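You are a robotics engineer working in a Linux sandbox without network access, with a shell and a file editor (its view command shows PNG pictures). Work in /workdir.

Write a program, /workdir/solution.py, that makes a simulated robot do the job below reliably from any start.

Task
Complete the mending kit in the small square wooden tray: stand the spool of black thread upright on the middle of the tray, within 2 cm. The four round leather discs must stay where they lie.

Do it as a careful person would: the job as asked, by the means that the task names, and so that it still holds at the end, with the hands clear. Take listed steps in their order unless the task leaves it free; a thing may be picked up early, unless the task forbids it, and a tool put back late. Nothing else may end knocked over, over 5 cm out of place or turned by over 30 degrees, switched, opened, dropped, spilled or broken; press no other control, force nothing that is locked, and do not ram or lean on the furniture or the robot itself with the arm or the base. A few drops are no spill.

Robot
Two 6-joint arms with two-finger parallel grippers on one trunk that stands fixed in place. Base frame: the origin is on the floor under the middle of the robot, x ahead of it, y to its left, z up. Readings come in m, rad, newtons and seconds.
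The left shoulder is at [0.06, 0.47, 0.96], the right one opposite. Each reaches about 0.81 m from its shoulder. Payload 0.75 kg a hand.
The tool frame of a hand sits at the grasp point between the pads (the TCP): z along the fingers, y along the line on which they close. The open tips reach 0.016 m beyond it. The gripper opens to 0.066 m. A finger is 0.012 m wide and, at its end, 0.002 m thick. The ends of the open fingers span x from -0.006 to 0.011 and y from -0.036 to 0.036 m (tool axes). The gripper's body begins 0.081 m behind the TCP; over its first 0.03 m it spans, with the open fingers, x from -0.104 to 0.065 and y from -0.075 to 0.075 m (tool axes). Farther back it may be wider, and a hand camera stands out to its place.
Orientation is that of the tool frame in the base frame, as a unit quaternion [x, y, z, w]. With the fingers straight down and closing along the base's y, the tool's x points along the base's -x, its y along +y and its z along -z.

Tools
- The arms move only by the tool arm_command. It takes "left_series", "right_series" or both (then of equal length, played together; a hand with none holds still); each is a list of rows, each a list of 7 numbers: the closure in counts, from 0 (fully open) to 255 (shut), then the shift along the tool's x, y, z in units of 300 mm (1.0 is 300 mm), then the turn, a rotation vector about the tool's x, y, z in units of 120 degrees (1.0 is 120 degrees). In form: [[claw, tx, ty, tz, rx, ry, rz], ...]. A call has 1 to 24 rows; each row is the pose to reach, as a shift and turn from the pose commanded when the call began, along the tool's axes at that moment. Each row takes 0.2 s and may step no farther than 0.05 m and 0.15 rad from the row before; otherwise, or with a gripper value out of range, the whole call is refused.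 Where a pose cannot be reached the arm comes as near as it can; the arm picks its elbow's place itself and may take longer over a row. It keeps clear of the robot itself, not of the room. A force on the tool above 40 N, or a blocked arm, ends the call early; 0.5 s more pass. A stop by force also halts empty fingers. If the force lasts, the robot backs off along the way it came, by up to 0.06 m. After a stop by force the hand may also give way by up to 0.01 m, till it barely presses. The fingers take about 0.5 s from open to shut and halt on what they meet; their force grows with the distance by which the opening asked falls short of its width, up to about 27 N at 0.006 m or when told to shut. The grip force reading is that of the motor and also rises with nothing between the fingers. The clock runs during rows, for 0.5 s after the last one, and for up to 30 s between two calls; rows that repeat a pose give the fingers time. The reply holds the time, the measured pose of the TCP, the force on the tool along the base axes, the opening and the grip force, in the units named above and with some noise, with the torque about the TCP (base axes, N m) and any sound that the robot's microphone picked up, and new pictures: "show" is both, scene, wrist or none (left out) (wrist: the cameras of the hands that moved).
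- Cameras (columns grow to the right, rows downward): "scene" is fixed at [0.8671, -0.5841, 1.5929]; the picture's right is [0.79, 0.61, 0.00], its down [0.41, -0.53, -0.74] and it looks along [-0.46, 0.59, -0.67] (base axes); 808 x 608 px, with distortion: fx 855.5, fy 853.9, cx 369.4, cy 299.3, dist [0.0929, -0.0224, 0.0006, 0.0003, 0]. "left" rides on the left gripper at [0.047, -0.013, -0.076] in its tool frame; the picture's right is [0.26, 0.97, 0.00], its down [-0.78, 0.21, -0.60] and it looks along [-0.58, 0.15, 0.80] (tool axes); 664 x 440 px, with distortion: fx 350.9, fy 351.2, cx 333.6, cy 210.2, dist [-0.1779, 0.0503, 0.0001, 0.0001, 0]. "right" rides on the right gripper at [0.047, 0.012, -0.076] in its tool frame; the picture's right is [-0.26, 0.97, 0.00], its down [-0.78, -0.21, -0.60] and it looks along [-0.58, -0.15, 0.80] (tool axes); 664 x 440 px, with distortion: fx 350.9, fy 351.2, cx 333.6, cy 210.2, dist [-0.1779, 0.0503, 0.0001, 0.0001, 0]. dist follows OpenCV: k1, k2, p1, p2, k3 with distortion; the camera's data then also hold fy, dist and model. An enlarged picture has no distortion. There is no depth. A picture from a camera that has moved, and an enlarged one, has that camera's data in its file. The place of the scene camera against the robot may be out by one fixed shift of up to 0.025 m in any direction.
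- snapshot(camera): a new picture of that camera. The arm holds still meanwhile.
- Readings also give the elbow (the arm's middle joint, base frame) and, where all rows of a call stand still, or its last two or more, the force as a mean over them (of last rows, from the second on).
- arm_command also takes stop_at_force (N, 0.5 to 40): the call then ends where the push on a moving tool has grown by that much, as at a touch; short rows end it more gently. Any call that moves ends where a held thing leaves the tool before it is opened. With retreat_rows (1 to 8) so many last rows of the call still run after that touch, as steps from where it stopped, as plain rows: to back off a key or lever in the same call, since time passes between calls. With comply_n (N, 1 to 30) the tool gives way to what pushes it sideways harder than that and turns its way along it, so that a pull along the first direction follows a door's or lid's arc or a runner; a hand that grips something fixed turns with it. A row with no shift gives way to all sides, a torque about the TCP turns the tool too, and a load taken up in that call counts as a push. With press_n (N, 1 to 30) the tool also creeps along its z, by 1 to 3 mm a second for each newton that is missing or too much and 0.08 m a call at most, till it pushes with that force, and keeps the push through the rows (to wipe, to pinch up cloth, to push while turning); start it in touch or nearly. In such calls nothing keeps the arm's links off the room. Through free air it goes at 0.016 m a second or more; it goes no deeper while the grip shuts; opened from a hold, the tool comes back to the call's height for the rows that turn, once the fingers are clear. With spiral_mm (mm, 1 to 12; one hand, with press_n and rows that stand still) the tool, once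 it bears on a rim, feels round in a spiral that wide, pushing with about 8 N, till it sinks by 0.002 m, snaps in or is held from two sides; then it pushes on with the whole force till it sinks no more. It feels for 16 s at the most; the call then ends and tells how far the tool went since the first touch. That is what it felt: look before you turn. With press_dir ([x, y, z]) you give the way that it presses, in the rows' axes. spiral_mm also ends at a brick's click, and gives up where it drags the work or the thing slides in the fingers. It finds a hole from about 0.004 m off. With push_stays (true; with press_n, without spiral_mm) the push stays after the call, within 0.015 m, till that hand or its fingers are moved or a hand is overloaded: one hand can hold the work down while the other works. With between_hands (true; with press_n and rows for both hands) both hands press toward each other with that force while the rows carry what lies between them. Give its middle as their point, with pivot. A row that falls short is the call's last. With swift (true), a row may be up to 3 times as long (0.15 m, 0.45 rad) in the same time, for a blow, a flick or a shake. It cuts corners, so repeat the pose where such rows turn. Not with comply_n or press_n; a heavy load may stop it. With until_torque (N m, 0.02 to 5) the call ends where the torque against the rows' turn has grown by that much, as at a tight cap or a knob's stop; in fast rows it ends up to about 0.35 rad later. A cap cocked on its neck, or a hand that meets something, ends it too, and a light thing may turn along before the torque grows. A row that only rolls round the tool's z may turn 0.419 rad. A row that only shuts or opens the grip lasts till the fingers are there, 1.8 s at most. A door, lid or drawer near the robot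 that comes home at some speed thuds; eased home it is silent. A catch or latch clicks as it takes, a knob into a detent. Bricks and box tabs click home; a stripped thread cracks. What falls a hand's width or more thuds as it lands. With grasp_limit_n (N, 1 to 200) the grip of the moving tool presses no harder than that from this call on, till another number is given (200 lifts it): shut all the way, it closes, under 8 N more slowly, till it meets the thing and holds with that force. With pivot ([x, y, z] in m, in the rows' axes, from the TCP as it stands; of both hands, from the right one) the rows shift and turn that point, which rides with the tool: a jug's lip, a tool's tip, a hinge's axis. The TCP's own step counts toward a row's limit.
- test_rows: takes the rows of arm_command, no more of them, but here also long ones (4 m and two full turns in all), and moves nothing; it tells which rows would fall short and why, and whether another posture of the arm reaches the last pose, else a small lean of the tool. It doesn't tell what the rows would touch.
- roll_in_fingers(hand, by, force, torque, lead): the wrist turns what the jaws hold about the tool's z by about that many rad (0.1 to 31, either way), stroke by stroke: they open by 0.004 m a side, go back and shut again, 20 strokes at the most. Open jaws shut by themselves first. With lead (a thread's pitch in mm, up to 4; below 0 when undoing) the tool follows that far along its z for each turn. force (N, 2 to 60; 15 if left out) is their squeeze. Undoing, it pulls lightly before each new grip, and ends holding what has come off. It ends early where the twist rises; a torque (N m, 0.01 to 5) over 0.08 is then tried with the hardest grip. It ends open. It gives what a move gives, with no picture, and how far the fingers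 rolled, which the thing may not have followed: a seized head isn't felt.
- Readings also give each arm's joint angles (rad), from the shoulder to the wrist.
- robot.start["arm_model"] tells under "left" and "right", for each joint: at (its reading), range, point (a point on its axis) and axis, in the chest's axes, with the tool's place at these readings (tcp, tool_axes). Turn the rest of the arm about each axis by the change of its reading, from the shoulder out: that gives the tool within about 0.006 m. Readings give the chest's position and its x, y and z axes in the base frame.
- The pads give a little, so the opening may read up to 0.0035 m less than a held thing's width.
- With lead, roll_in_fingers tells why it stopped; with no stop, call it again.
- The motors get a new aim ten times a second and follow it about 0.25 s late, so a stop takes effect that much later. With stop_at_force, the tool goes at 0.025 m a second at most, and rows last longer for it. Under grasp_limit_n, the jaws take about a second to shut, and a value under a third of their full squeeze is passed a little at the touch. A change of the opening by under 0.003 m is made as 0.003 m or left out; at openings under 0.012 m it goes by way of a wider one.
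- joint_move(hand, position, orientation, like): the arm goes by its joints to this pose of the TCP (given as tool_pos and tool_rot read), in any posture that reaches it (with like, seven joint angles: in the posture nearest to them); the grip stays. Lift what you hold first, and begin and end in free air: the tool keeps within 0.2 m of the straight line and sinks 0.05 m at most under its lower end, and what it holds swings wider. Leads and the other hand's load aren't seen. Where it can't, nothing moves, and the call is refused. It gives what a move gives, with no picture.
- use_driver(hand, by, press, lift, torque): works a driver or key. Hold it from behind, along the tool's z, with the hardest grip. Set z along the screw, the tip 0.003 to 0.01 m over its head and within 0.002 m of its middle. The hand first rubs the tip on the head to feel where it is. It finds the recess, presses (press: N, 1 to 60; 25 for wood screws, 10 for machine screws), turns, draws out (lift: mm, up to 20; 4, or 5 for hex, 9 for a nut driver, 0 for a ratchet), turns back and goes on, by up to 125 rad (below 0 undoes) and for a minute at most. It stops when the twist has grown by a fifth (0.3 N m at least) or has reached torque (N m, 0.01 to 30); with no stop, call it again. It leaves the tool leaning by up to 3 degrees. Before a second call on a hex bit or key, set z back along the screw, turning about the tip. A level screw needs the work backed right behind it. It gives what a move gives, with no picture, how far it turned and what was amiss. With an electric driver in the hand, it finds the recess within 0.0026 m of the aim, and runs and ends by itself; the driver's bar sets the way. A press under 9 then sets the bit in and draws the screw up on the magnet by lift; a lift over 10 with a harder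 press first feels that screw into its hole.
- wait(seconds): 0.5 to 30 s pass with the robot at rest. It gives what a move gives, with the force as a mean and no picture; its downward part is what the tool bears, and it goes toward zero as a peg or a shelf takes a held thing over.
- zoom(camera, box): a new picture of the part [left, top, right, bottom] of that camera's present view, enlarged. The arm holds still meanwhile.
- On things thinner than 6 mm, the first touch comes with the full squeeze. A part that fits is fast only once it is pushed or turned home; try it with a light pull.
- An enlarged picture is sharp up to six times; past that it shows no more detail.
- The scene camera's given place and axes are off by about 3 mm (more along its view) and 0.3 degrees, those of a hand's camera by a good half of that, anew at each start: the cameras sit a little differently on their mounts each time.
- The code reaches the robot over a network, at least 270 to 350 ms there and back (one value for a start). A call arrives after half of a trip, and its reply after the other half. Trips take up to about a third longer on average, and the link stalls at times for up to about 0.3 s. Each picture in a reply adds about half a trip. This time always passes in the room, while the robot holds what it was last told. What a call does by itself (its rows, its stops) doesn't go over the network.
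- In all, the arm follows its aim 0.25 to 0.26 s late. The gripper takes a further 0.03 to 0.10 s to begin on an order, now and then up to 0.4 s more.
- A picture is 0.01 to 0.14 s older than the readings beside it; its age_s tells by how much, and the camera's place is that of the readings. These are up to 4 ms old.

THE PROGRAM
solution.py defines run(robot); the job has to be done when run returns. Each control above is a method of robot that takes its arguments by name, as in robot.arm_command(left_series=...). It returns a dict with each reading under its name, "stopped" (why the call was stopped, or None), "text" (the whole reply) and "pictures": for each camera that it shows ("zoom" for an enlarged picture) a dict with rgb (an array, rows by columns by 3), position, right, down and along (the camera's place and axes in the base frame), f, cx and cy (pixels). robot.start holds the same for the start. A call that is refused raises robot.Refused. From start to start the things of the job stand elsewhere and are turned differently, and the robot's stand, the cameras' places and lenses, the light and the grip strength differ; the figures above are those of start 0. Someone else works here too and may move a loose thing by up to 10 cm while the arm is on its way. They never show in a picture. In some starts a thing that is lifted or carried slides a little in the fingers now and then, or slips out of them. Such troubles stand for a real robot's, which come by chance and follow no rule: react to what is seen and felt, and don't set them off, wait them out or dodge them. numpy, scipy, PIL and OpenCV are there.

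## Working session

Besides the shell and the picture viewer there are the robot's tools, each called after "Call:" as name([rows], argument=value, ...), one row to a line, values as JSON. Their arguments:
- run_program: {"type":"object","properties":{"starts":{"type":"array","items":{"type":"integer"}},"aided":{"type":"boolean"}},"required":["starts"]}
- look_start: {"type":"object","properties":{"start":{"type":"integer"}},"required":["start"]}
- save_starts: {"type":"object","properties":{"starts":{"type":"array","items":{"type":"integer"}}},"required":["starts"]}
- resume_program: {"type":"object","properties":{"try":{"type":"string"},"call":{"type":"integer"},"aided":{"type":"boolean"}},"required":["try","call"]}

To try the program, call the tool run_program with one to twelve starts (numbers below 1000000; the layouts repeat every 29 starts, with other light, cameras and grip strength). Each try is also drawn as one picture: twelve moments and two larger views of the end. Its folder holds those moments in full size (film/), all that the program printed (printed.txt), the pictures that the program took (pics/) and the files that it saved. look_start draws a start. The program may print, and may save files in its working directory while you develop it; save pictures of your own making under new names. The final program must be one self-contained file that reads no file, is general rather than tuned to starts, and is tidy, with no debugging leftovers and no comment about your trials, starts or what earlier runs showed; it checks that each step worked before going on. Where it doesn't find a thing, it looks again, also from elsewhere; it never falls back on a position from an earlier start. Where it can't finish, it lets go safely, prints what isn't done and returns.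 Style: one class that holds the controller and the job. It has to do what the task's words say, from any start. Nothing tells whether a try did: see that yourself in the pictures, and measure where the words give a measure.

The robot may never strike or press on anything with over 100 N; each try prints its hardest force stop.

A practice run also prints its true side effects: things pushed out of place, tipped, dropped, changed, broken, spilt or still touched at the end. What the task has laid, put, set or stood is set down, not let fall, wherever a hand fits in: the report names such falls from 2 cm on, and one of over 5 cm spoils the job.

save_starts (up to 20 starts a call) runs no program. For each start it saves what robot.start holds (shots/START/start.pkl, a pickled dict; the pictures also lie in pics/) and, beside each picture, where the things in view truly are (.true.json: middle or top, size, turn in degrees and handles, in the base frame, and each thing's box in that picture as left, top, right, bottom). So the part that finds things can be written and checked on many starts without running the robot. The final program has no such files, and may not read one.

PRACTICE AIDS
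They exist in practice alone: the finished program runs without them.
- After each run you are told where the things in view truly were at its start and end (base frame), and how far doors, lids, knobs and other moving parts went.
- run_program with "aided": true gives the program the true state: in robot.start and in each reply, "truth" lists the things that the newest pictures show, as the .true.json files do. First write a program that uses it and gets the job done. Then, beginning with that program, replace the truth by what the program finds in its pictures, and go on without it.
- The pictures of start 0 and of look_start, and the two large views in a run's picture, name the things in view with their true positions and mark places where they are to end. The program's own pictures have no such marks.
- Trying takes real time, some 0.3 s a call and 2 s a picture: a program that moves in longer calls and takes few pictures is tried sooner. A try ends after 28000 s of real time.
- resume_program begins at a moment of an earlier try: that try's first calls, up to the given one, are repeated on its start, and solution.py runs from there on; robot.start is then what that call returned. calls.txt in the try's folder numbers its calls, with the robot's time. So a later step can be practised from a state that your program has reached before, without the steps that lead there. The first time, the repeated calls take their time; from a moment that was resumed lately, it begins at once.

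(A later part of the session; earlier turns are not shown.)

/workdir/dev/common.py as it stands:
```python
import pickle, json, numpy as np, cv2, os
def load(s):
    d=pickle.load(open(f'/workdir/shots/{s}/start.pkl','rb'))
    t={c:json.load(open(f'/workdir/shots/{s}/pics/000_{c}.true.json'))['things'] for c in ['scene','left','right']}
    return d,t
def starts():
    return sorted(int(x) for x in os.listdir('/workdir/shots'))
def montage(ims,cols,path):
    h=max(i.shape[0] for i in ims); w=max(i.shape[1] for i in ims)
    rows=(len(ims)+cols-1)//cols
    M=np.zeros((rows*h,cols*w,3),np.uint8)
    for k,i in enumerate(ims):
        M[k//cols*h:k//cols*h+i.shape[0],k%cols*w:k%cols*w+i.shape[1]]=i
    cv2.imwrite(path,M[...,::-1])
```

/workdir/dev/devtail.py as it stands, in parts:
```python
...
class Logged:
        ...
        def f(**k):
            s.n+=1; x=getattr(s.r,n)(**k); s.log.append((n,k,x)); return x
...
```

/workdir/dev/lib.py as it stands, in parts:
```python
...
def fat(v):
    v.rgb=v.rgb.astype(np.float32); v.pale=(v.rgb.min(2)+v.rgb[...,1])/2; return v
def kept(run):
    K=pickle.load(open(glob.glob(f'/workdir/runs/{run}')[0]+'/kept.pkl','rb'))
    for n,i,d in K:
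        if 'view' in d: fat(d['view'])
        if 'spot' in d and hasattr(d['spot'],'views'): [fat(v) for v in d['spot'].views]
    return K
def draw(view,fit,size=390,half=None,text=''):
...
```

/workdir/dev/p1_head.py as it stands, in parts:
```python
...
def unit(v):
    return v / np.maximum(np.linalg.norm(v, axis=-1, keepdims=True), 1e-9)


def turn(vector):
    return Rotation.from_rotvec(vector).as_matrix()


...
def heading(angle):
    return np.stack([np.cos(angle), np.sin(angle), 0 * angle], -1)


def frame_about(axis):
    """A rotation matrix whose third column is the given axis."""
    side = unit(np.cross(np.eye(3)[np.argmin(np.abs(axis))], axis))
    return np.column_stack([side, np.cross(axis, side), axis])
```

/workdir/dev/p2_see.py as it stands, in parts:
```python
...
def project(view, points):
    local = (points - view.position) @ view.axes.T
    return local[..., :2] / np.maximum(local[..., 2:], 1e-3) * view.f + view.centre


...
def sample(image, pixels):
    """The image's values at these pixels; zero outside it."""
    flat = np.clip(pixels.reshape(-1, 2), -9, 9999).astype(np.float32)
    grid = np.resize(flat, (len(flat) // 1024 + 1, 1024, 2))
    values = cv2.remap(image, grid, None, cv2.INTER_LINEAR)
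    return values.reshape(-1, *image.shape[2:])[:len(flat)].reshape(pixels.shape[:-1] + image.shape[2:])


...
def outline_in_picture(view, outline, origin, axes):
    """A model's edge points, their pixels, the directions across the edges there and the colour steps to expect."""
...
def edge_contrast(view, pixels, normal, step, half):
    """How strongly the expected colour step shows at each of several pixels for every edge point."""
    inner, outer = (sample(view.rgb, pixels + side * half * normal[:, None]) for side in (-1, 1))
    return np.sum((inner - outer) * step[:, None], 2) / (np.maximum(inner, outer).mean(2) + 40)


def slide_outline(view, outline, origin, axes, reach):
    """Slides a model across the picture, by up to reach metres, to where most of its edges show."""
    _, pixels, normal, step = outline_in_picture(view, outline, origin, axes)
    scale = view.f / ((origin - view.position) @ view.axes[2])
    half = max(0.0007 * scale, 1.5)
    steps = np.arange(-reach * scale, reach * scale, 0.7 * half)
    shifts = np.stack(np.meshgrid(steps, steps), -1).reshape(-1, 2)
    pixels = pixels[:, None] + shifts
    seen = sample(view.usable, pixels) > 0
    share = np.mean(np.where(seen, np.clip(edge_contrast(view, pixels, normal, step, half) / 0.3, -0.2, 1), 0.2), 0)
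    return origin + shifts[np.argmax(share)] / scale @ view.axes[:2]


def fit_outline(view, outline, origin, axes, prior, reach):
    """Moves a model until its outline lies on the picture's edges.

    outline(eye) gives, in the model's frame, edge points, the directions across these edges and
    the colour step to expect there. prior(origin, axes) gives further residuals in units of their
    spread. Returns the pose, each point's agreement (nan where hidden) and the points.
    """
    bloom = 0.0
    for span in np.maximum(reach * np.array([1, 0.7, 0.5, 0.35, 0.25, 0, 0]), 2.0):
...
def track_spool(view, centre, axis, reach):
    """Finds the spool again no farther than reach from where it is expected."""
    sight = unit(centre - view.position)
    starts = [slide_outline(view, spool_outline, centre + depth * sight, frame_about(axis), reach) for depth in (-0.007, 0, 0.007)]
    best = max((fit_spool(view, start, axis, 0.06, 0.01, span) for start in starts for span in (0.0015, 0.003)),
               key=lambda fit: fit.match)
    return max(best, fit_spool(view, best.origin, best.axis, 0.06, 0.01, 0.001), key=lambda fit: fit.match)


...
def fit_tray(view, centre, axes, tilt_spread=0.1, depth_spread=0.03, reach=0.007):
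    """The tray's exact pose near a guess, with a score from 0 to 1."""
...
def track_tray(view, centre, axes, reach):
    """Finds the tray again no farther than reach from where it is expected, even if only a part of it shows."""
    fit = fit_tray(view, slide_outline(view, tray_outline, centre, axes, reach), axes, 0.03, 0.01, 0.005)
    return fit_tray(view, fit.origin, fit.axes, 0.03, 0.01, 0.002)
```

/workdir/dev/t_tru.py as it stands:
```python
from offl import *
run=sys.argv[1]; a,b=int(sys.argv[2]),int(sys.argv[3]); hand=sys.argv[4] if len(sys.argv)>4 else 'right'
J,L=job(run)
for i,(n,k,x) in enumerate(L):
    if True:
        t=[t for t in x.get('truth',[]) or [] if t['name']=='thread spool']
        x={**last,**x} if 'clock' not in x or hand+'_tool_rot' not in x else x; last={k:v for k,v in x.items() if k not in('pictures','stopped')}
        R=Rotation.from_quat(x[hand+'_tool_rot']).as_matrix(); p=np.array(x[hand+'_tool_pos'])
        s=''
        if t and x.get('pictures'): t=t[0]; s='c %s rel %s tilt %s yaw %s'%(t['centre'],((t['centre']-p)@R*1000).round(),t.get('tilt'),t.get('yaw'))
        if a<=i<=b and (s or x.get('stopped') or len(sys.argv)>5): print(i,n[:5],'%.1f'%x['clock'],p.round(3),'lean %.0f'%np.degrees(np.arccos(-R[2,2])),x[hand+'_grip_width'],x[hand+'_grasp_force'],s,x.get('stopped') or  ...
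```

View /workdir/dev/m.png

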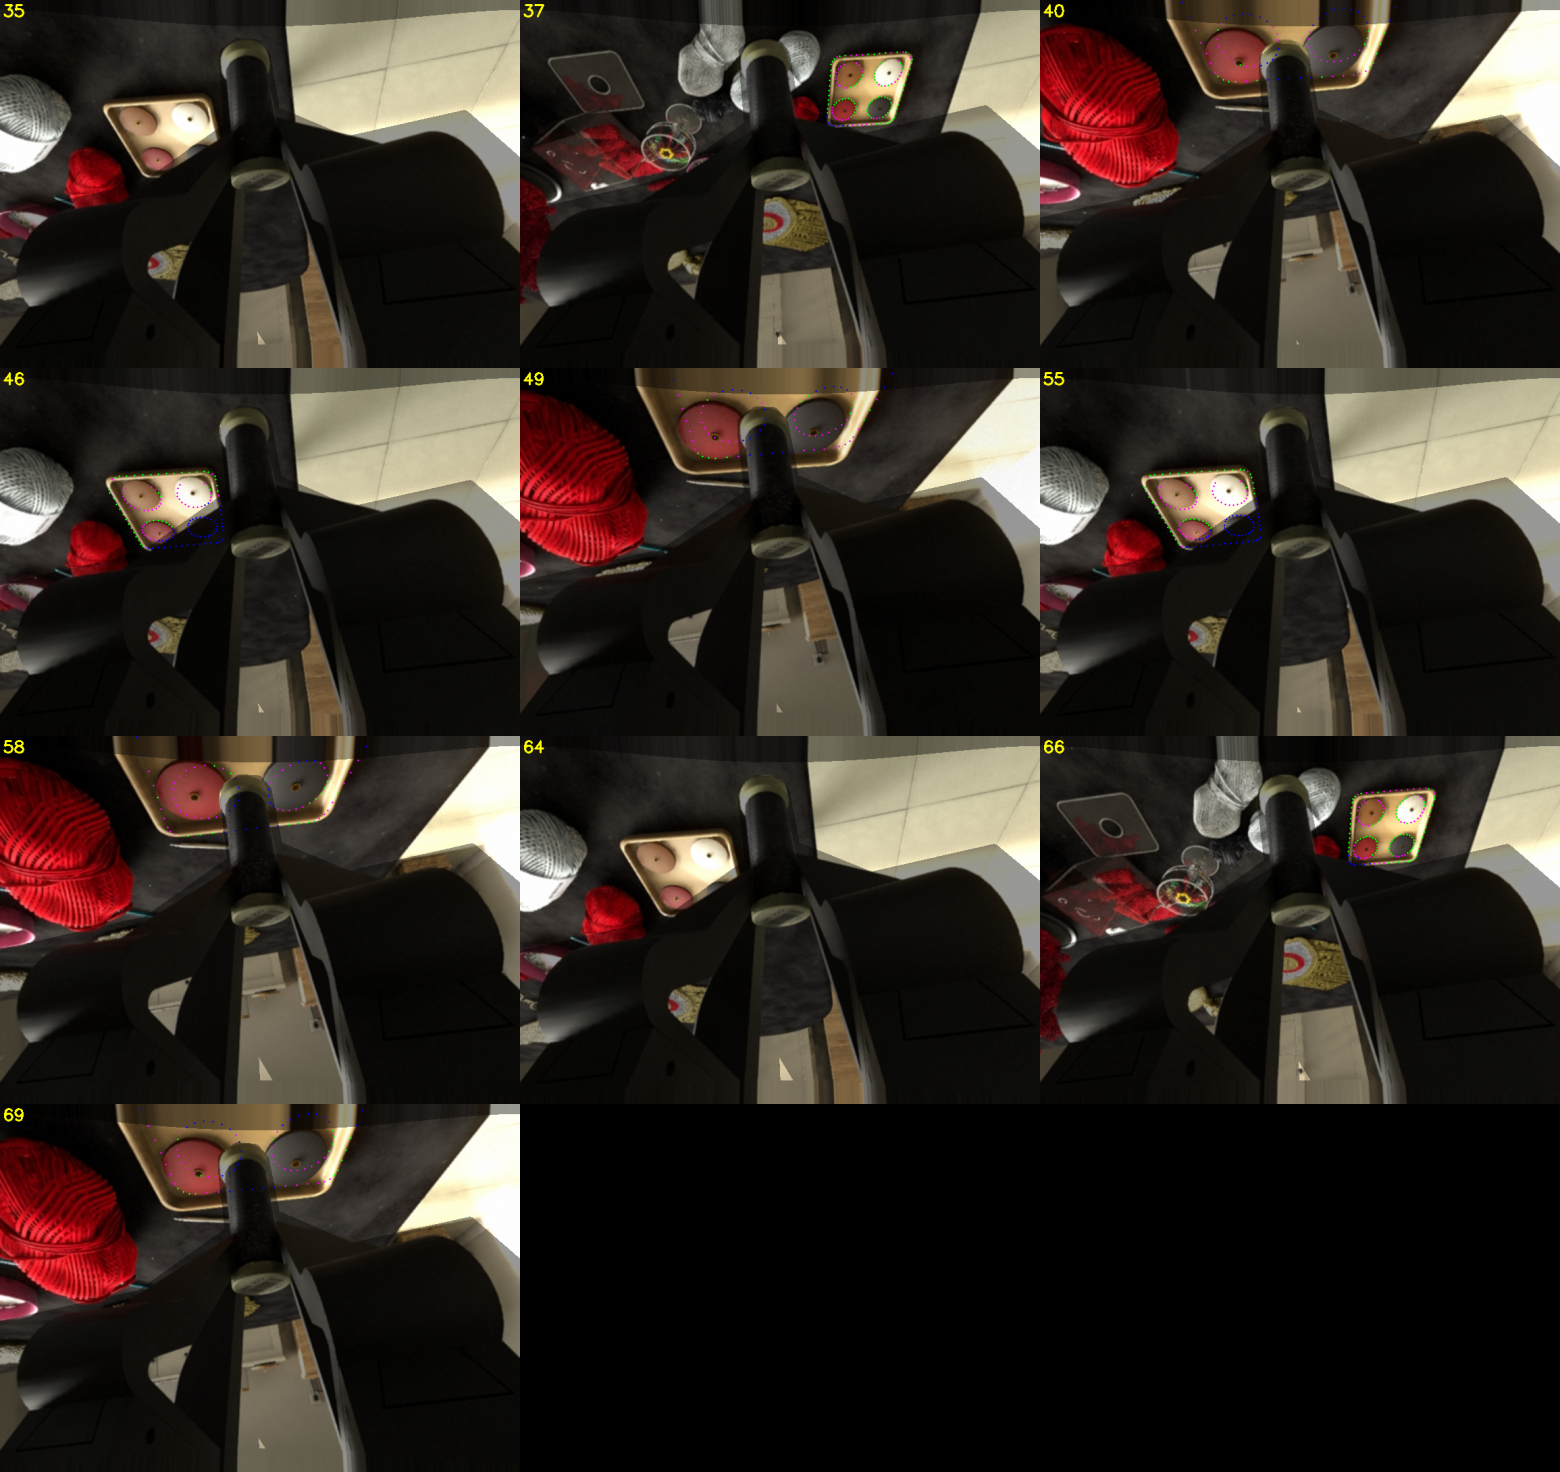

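```bash
cd /workdir/dev && python t_tru.py 017_start23 60 80; python t_tru.py 017_start1029 62 80; cat lib.py; cat > t_a.py <<'E'
from lib import *
K=kept('017_start20'); ims=[]
for n,i,d in K:
    if n=='tray' and i in(37,40,46,49):
        v=d['view']; f=d['fit']; c=project(v,f.origin); h=70 if i in(37,46) else 190
        x0,y0=int(c[0]-h),max(int(c[1]-h*.7),0); s=640/(2*h)
        im=cv2.resize(v.rgb[y0:y0+int(1.4*h),x0:x0+2*h].clip(0,255).astype(np.uint8),None,fx=s,fy=s,interpolation=cv2.INTER_CUBIC)
        for p,g in zip(project(v,f.origin+f.points@f.axes.T),f.agreement): cv2.circle(im,tuple(int(x) for x in (p-[x0,y0]+.5)*s),2,(0,0,255) if np.isnan(g) else (0,255,0) if g>.5 else (255,0,255),-1)
        ims.append(cv2.resize(im,(640,448)))
montage(ims,2,'m.png')
E
python t_a.py
```

```text
61 snaps 105.9 [ 0.658 -0.211  0.821] lean 41 0.034 0.0 c [0.674, -0.215, 0.778] rel [16.  1. 43.] tilt 0 yaw 133.0 
63 snaps 109.0 [ 0.68  -0.211  0.797] lean 42 0.034 0.1 c [0.674, -0.215, 0.778] rel [17. -4. 11.] tilt 0 yaw 133.0 
65 snaps 111.5 [ 0.681 -0.212  0.797] lean 42 0.0135 32.9 c [0.674, -0.211, 0.779] rel [17.  0.  9.] tilt 1 yaw 133.0 
69 snaps 122.9 [0.349 0.023 0.909] lean 6 0.0119 33.1 c [0.337, 0.01, 0.903] rel [18.  1.  4.] tilt 35 yaw -175.0 
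70 snaps 122.9 [0.349 0.023 0.909] lean 6 0.0119 33.1 c [0.336, 0.01, 0.903] rel [19.  2.  4.] tilt 35 yaw -175.0 
72 snaps 129.2 [ 0.488 -0.009  0.832] lean 37 0.0119 33.3 c [0.491, -0.021, 0.818] rel [18. -0.  4.] tilt 4 yaw -115.0 
74 snaps 132.9 [0.48  0.    0.808] lean 44 0.0119 33.0 c [0.484, -0.01, 0.793] rel [18. -1.  4.] tilt 3 yaw -115.0 
63 snaps 107.5 [ 0.666 -0.14   0.794] lean 40 0.034 0.1 c [0.653, -0.123, 0.778] rel [19. 17.  7.] tilt 0 yaw 134.0 
65 snaps 110.0 [ 0.666 -0.141  0.795] lean 40 0.0149 32.9 c [0.654, -0.127, 0.778] rel [20. 14.  7.] tilt 1 yaw 137.0 
69 snaps 120.9 [ 0.3   -0.011  0.913] lean 4 0.0147 32.7 c [0.286, -0.013, 0.897] rel [13.  8. 15.] tilt 36 yaw 166.0 
70 snaps 120.9 [ 0.3   -0.011  0.913] lean 4 0.0147 32.7 c [0.285, -0.013, 0.897] rel [14.  8. 15.] tilt 36 yaw 166.0 
73 snaps 129.5 [ 0.425 -0.03   0.837] lean 35 0.0134 33.6 c [0.409, -0.01, 0.821] rel [29.  8. -1.] tilt 8 yaw 103.0 
75 snaps 133.1 [ 0.444 -0.043  0.807] lean 44 0.0134 33.1 c [0.43, -0.023, 0.79] rel [28.  9. -3.] tilt 1 yaw 103.0 
import glob,pickle,sys
exec(''.join(open(f).read() for f in sorted(glob.glob('/workdir/dev/p[0-9]_*.py'))))
from common import montage, load, starts
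np.set_printoptions(precision=4,suppress=True,linewidth=200)
def fat(v):
    v.rgb=v.rgb.astype(np.float32); v.pale=(v.rgb.min(2)+v.rgb[...,1])/2; return v
def kept(run):
    K=pickle.load(open(glob.glob(f'/workdir/runs/{run}')[0]+'/kept.pkl','rb'))
    for n,i,d in K:
        if 'view' in d: fat(d['view'])
        if 'spot' in d and hasattr(d['spot'],'views'): [fat(v) for v in d['spot'].views]
    return K
def draw(view,fit,size=390,half=None,text=''):
    if fit is None: c=view.centre-[0,70]; h=190; px=[]; ag=[]
    else:
        px=project(view,fit.origin+fit.points@fit.axes.T); c=(px.max(0)+px.min(0))/2; h=int(half or np.abs(px-c).max()*1.3); ag=fit.agreement
    k=size/2/h
    M=np.array([[k,0,-(c[0]-h)*k],[0,k,-(c[1]-h)*k]])
    im=cv2.warpAffine(view.rgb*(.7+.3*view.usable[...,None])+(1-view.usable[...,None])*np.float32([0,0,25]),M,(size,size),flags=cv2.INTER_CUBIC).clip(0,255).astype(np.uint8)
    for p,a in zip(px,ag):
        cv2.circle(im,tuple(int(v*16) for v in (p-c+h)*k),18,(0,0,255) if np.isnan(a) else (0,255,0) if a>.5 else (255,0,255),-1,cv2.LINE_AA,4)
    cv2.putText(im,text+(' %.2f'%fit.score if fit else ''),(4,16),0,.5,(255,255,0),1)
    return im
def hmap(H,marks=()):
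    c=cv2.applyColorMap(((np.nan_to_num(H)-.735)/.15*255).clip(0,255).astype(np.uint8),cv2.COLORMAP_TURBO)[...,::-1]*~np.isnan(H)[...,None]
    c=cv2.resize(c,None,fx=2,fy=2,interpolation=cv2.INTER_NEAREST)
    for m in marks: i,j=(np.array(m[:2])-MAP_CORNER[:2])/MAP_CELL*2+1; cv2.circle(c,(int(j),int(i)),2,(255,255,255),-1)
    return np.ascontiguousarray(c[::-1,::-1])
```

View /workdir/dev/m.png

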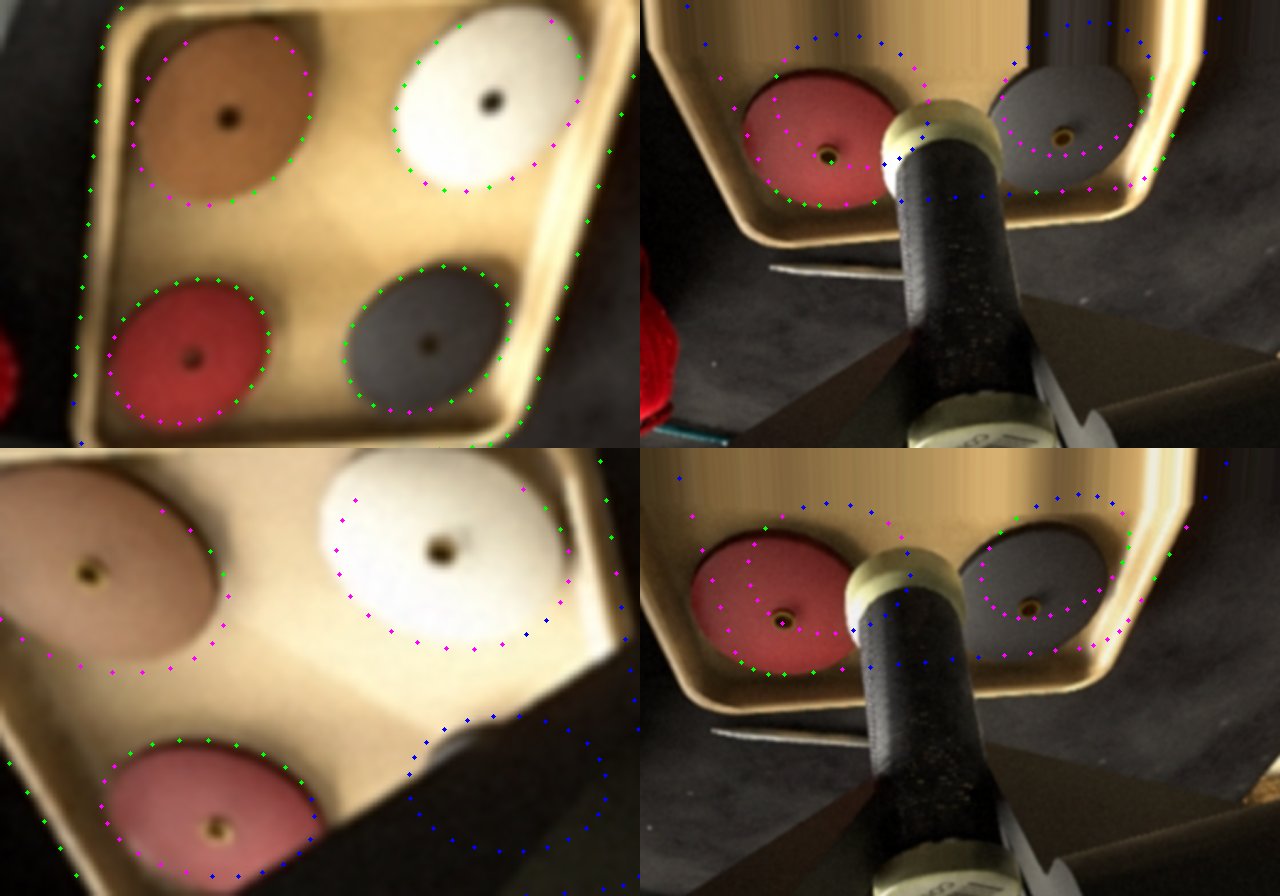

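```bash
cd /workdir/dev && cat > t_hov.py <<'E'
from lib import *
import os
S=[]
for run in sorted(glob.glob('/workdir/runs/01[4-9]_*')):
    r=os.path.basename(run); K=kept(r); notes=open(run+'/notes.txt').read().split('\n')
    hov={int(l.split()[0]) for l in notes if 'hover tray' in l}; prev=None; c=0
    for n,i,d in K:
        if n=='tray':
            if i in hov and prev is not None and c<3:
                c+=1
                l=[l for l in notes if 'hover tray' in l and int(l.split()[0])==i][0]
                dv=np.array(l.split('[')[1].strip('] ').split(),float)/1000
                S.append((r,i,d['view'],d['fit'],d['fit'].origin-dv,prev.axes))
            elif d['fit'] is not None: prev=d['fit']
for s in S: s[2].pale=None; s[2].rgb=s[2].rgb.astype(np.uint8)
pickle.dump(S,open('hov.pkl','wb')); print(len(S))
E
python t_hov.py; cat > t_hov2.py <<'E'
from lib import *
S=pickle.load(open('hov.pkl','rb'))
for r,i,v,f,c,ax in S:
    if r!='017_start20': continue
    fat(v); sight=unit(c-v.position)
    for d in(-.014,-.007,0,.007,.014):
        st=slide_outline(v,tray_outline,c+d*sight,ax,.015)
        g=fit_tray(v,st,ax,.03,.01,.005); g=fit_tray(v,g.origin,g.axes,.03,.01,.002)
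        h=fit_tray(v,st,ax,.03,.01,.0025); h=fit_tray(v,h.origin,h.axes,.03,.01,.002)
        print(i,d,((st-c)*1e3).round(),'%.2f'%g.score,((g.origin-c)*1e3).round(),'%.2f'%h.score,((h.origin-c)*1e3).round())
    g=fit_tray(v,c,ax,.03,.01,.005); g=fit_tray(v,g.origin,g.axes,.03,.01,.002); print('direct %.2f'%g.score,((g.origin-c)*1e3).round())
E
python t_hov2.py
```

```text
33
40 -0.014 [-9. -6.  4.] 0.37 [-11.   1.   4.] 0.69 [-4.  0.  4.]
40 -0.007 [-5. -1.  5.] 0.70 [-4.  0.  4.] 0.70 [-4.  0.  4.]
40 0 [-6.  4. -5.] 0.32 [-7.  3. -6.] 0.33 [-6.  3. -7.]
40 0.007 [-3.  7. -9.] 0.34 [-6.  6. -8.] 0.34 [-6.  6. -8.]
40 0.014 [ -1.  12. -12.] 0.34 [-6.  7. -9.] 0.38 [ -4.   9. -10.]
direct 0.70 [-4.  0.  4.]
49 -0.014 [-14.  -1.   6.] 0.23 [-15.  -1.   6.] 0.26 [-17.  -0.   6.]
49 -0.007 [-12.   3.   1.] 0.31 [-14.   5.  -1.] 0.28 [-14.   3.   1.]
49 0 [-9.  8. -1.] 0.27 [-12.   7.  -2.] 0.31 [-9. 10. -2.]
49 0.007 [-7. 12. -5.] 0.29 [-11.   7.  -3.] 0.28 [-9. 11. -3.]
49 0.014 [ -5.  17. -10.] 0.31 [-8.  8. -3.] 0.29 [-8. 11. -4.]
direct 0.29 [-5. -4.  5.]
58 -0.014 [-8. -2. 12.] 0.67 [-8. -6.  9.] 0.67 [-8. -6.  9.]
58 -0.007 [-3.  1. 12.] 0.32 [-0. -1. 11.] 0.32 [ 0. -1. 11.]
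58 0 [-9.  7. -3.] 0.25 [-11.   6.  -3.] 0.25 [-11.   6.  -3.]
58 0.007 [-2. 10. -1.] 0.27 [-3. 12.  1.] 0.27 [-5.  8.  4.]
58 0.014 [ 1. 14. -4.] 0.27 [-3. 12.  1.] 0.26 [-3. 12.  1.]
direct 0.29 [-6. -6.  4.]
```

```bash
cd /workdir/dev && python - <<'E'
s=open('p2_see.py').read()
a=s.index("def slide_outline"); b=s.index("def fit_outline")
s=s[:a]+'''def slide_outline(view, outline, origin, axes, reach, blur):
    """Slides a model across the view, by up to reach metres, to where most of its edges show within blur."""
    points, _, normal, step = outline_in_picture(view, outline, origin, axes)
    scale = view.f / ((origin - view.position) @ view.axes[2])
    half = max(blur * scale, 1.5)
    steps = np.arange(-reach, reach, 0.7 * half / scale)
    places = origin + np.stack(np.meshgrid(steps, steps), -1).reshape(-1, 2) @ frame_about(unit(origin - view.position)).T[:2]
    pixels = project(view, places + (points @ axes.T)[:, None])
    seen = sample(view.usable, pixels) > 0
    share = np.mean(np.where(seen, np.clip(edge_contrast(view, pixels, normal, step, half) / 0.3, -0.2, 1), 0.2), 0)
    return places[np.argmax(share)]


'''+s[b:]
s=s.replace("frame_about(axis), reach) for depth","frame_about(axis), reach, 0.0007) for depth")
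a=s.index("    fit = fit_tray(view, slide_outline(view, tray_outline"); 
s=s[:a]+'''    sight = unit(centre - view.position)
    starts = [slide_outline(view, tray_outline, centre + depth * sight, axes, reach, 0.0015) for depth in np.linspace(-0.014, 0.014, 5)]
    best = max((fit_tray(view, start, axes, 0.03, 0.01, 0.004) for start in starts), key=lambda fit: fit.score)
    return fit_tray(view, best.origin, best.axes, 0.03, 0.01, 0.002)

'''
open('p2_see.py','w').write(s)
E
cat > t_hov3.py <<'E'
from lib import *
import time
S=pickle.load(open('hov.pkl','rb')); rng=np.random.default_rng(0); t=time.time()
for r,i,v,f,c,ax in S:
    fat(v); g=track_tray(v,c,ax,.015); out=[]
    for k in range(6):
        h=track_tray(v,g.origin+rng.uniform(-1,1,3)*[.012,.012,.007],turn(rng.normal(0,.025,3))@g.axes,.02); out.append('%.2f/%.0f'%(h.score,np.linalg.norm(h.origin-g.origin)*1e3))
    far=[track_tray(v,g.origin+heading(np.float64(a))*.05,g.axes,.02) for a in(0,1.57,3.14,4.7)]
    print(r,i,'old %.2f new %.2f'%(f.score,g.score),((g.origin-c)*1e3).round(),*out,'| far',*['%.2f'%h.score for h in far])
print((time.time()-t)/len(S)/11)
E
python t_hov3.py
```

```text
014_start12 39 old 0.67 new 0.67 [-1. -2. -1.] 0.67/0 0.67/0 0.67/0 0.68/0 0.67/0 0.67/0 | far 0.25 0.25 0.20 0.21
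014_start5 39 old 0.81 new 0.81 [ 2.  0. -1.] 0.81/0 0.80/0 0.81/0 0.81/0 0.81/0 0.80/0 | far 0.28 0.20 0.21 0.21
015_start13 80 old 0.83 new 0.83 [ 0. -1.  1.] 0.83/0 0.83/0 0.83/0 0.83/0 0.83/0 0.83/0 | far 0.21 0.30 0.23 0.19
015_start13 90 old 0.81 new 0.81 [ 0. -0.  1.] 0.80/0 0.81/0 0.80/0 0.81/0 0.81/0 0.79/0 | far 0.20 0.30 0.33 0.22
015_start15 39 old 0.69 new 0.69 [ 0. -1. -0.] 0.69/0 0.68/0 0.69/0 0.69/0 0.66/0 0.69/0 | far 0.15 0.23 0.17 0.19
015_start19 39 old 0.81 new 0.82 [ 1. -1. -2.] 0.81/0 0.82/0 0.81/0 0.82/0 0.81/0 0.83/0 | far 0.29 0.19 0.27 0.27
015_start2 45 old 0.62 new 0.62 [-4. -3. -7.] 0.62/0 0.65/0 0.65/0 0.64/1 0.62/1 0.62/0 | far 0.17 0.15 0.16 0.19
015_start27 39 old 0.86 new 0.86 [ 0. -1.  0.] 0.86/0 0.85/1 0.86/0 0.86/1 0.86/0 0.86/0 | far 0.21 0.21 0.20 0.16
015_start27 49 old 0.65 new 0.65 [ 0. -2.  1.] 0.65/0 0.66/0 0.65/0 0.66/0 0.66/0 0.65/0 | far 0.24 0.20 0.20 0.21
015_start27 60 old 0.60 new 0.60 [-0. -1.  1.] 0.60/1 0.60/0 0.60/0 0.60/1 0.60/0 0.60/0 | far 0.24 0.27 0.30 0.17
015_start6 84 old 0.73 new 0.73 [-2. -3. -1.] 0.73/0 0.73/0 0.73/0 0.73/0 0.73/0 0.73/0 | far 0.42 0.21 0.12 0.37
016_start10 40 old 0.78 new 0.77 [-1.  3. -5.] 0.77/0 0.77/0 0.78/0 0.77/0 0.78/0 0.78/0 | far 0.32 0.28 0.28 0.28
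016_start13 81 old 0.79 new 0.80 [ 1. -1.  1.] 0.80/0 0.79/0 0.80/0 0.80/0 0.80/0 0.80/0 | far 0.20 0.31 0.37 0.26
016_start17 39 old 0.81 new 0.81 [-0.  1. -0.] 0.81/0 0.81/0 0.81/0 0.81/0 0.80/0 0.81/0 | far 0.16 0.25 0.20 0.30
016_start18 80 old 0.82 new 0.82 [ 0. -2. -2.] 0.82/0 0.82/0 0.82/0 0.82/0 0.81/0 0.82/0 | far 0.26 0.30 0.35 0.31
016_start24 80 old 0.85 new 0.86 [ 2. -3. -2.] 0.85/0 0.86/0 0.86/0 0.86/0 0.85/0 0.85/0 | far 0.33 0.14 0.29 0.43
016_start27 107 old 0.75 new 0.74 [-0. -1.  1.] 0.74/0 0.74/0 0.74/0 0.75/0 0.73/0 0.75/0 | far 0.28 0.21 0.30 0.20
016_start4 39 old 0.86 new 0.86 [ 3. -1.  0.] 0.86/0 0.86/0 0.86/0 0.86/0 0.86/0 0.86/0 | far 0.25 0.25 0.25 0.29
016_start8 41 old 0.84 new 0.84 [ 1.  1. -6.] 0.84/1 0.84/0 0.82/1 0.81/1 0.84/0 0.84/0 | far 0.28 0.23 0.14 0.18
017_start1029 73 old 0.61 new 0.62 [-2.  2. -3.] 0.62/0 0.62/1 0.62/1 0.61/1 0.62/0 0.61/0 | far 0.20 0.28 0.31 0.29
017_start16 39 old 0.54 new 0.54 [ 3.  1. -1.] 0.54/0 0.54/0 0.54/0 0.54/0 0.54/0 0.54/0 | far 0.18 0.27 0.41 0.26
017_start20 40 old 0.34 new 0.70 [-4.  0.  4.] 0.70/0 0.70/0 0.70/0 0.70/0 0.70/0 0.70/0 | far 0.26 0.16 0.23 0.23
017_start20 49 old 0.28 new 0.31 [-15.   5.  -0.] 0.74/15 0.74/15 0.30/1 0.31/0 0.74/15 0.32/7 | far 0.28 0.26 0.14 0.20
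017_start20 58 old 0.29 new 0.35 [ 4.  5. 11.] 0.35/2 0.35/0 0.67/17 0.68/17 0.51/16 0.34/2 | far 0.19 0.15 0.25 0.24
017_start2057 43 old 0.52 new 0.52 [-4. -0. -1.] 0.52/0 0.52/0 0.52/0 0.52/0 0.52/0 0.52/0 | far 0.21 0.24 0.38 0.22
017_start21 38 old 0.79 new 0.78 [ 2. -1.  0.] 0.78/0 0.79/0 0.78/0 0.78/0 0.78/0 0.78/0 | far 0.25 0.32 0.22 0.30
017_start22 39 old 0.73 new 0.73 [ 2. -1. -3.] 0.73/0 0.73/0 0.73/0 0.73/0 0.73/0 0.73/0 | far 0.14 0.16 0.29 0.23
017_start23 72 old 0.92 new 0.92 [-0. -4. -3.] 0.92/0 0.92/0 0.92/0 0.92/0 0.92/0 0.92/0 | far 0.17 0.30 0.30 0.39
017_start26 38 old 0.70 new 0.70 [-0.  3. -1.] 0.70/0 0.70/0 0.70/0 0.70/0 0.70/0 0.70/0 | far 0.34 0.22 0.29 0.21
017_start28 40 old 0.70 new 0.70 [-0.  4. -2.] 0.69/1 0.70/0 0.70/0 0.69/1 0.69/1 0.70/0 | far 0.29 0.22 0.23 0.21
017_start3111 38 old 0.87 new 0.87 [ 4.  1. -5.] 0.87/0 0.87/0 0.87/0 0.87/0 0.87/0 0.87/0 | far 0.28 0.26 0.14 0.22
017_start4242 41 old 0.83 new 0.84 [-6.  3. -2.] 0.83/0 0.83/0 0.83/0 0.83/0 0.83/0 0.83/0 | far 0.25 0.31 0.18 0.27
017_start5303 39 old 0.89 new 0.89 [ 0. -1.  0.] 0.89/0 0.89/0 0.89/0 0.89/0 0.88/0 0.89/0 | far 0.19 0.20 0.19 0.17
0.1855324897555937
```

```bash
cd /workdir/dev && cat > t_fin.py <<'E'
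from lib import *
import os
ims=[]
for run in sorted(glob.glob('/workdir/runs/01[5-9]_*')):
    r=os.path.basename(run); notes=open(run+'/notes.txt').read().split('\n')
    fin={int(l.split()[0]):l for l in notes if 'final tray' in l}
    if not fin: continue
    K=kept(r); prev=None
    for n,i,d in K:
        if n=='tray' and d['fit'] is not None: prev=d['fit']
        if n=='fit' and i in fin:
            v=d['view']; g=track_tray(v,prev.origin,prev.axes,.02)
            far=[track_tray(v,g.origin+heading(np.float64(a))*.05,g.axes,.02).score for a in(0,1.57,3.14,4.7)]
            print(r,i,fin[i].split()[4],'%.2f'%g.score,'far %.2f'%max(far),end=' ; ')
            if g.score<.66: ims.append(draw(v,g,size=390,text=r))
            break
montage(ims[:8],4,'m.png')
E
python t_fin.py
```

```text
015_start13 110 0.78 0.78 far 0.26 ; 015_start15 48 0.71 0.71 far 0.24 ; 015_start19 49 0.77 0.77 far 0.30 ; 015_start2 55 0.63 0.63 far 0.30 ; 015_start27 89 0.73 0.73 far 0.27 ; 015_start6 94 0.57 0.57 far 0.39 ; 016_start10 49 0.68 0.68 far 0.27 ; 016_start13 92 0.77 0.76 far 0.30 ; 016_start17 49 0.69 0.69 far 0.23 ; 016_start18 90 0.71 0.71 far 0.34 ; 016_start24 89 0.72 0.72 far 0.28 ; 016_start27 117 0.72 0.73 far 0.29 ; 016_start4 48 0.77 0.77 far 0.25 ; 016_start8 50 0.61 0.61 far 0.29 ; 017_start1029 83 0.70 0.70 far 0.31 ; 017_start16 49 0.59 0.59 far 0.27 ; 017_start2057 52 0.42 0.42 far 0.29 ; 017_start21 48 0.65 0.65 far 0.26 ; 017_start22 49 0.77 0.77 far 0.27 ; 017_start23 81 0.74 0.74 far 0.32 ; 017_start26 48 0.66 0.66 far 0.24 ; 017_start28 50 0.67 0.67 far 0.24 ; 017_start3111 47 0.74 0.74 far 0.33 ; 017_start4242 50 0.72 0.72 far 0.29 ; 017_start5303 49 0.66 0.66 far 0.24 ; 
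```

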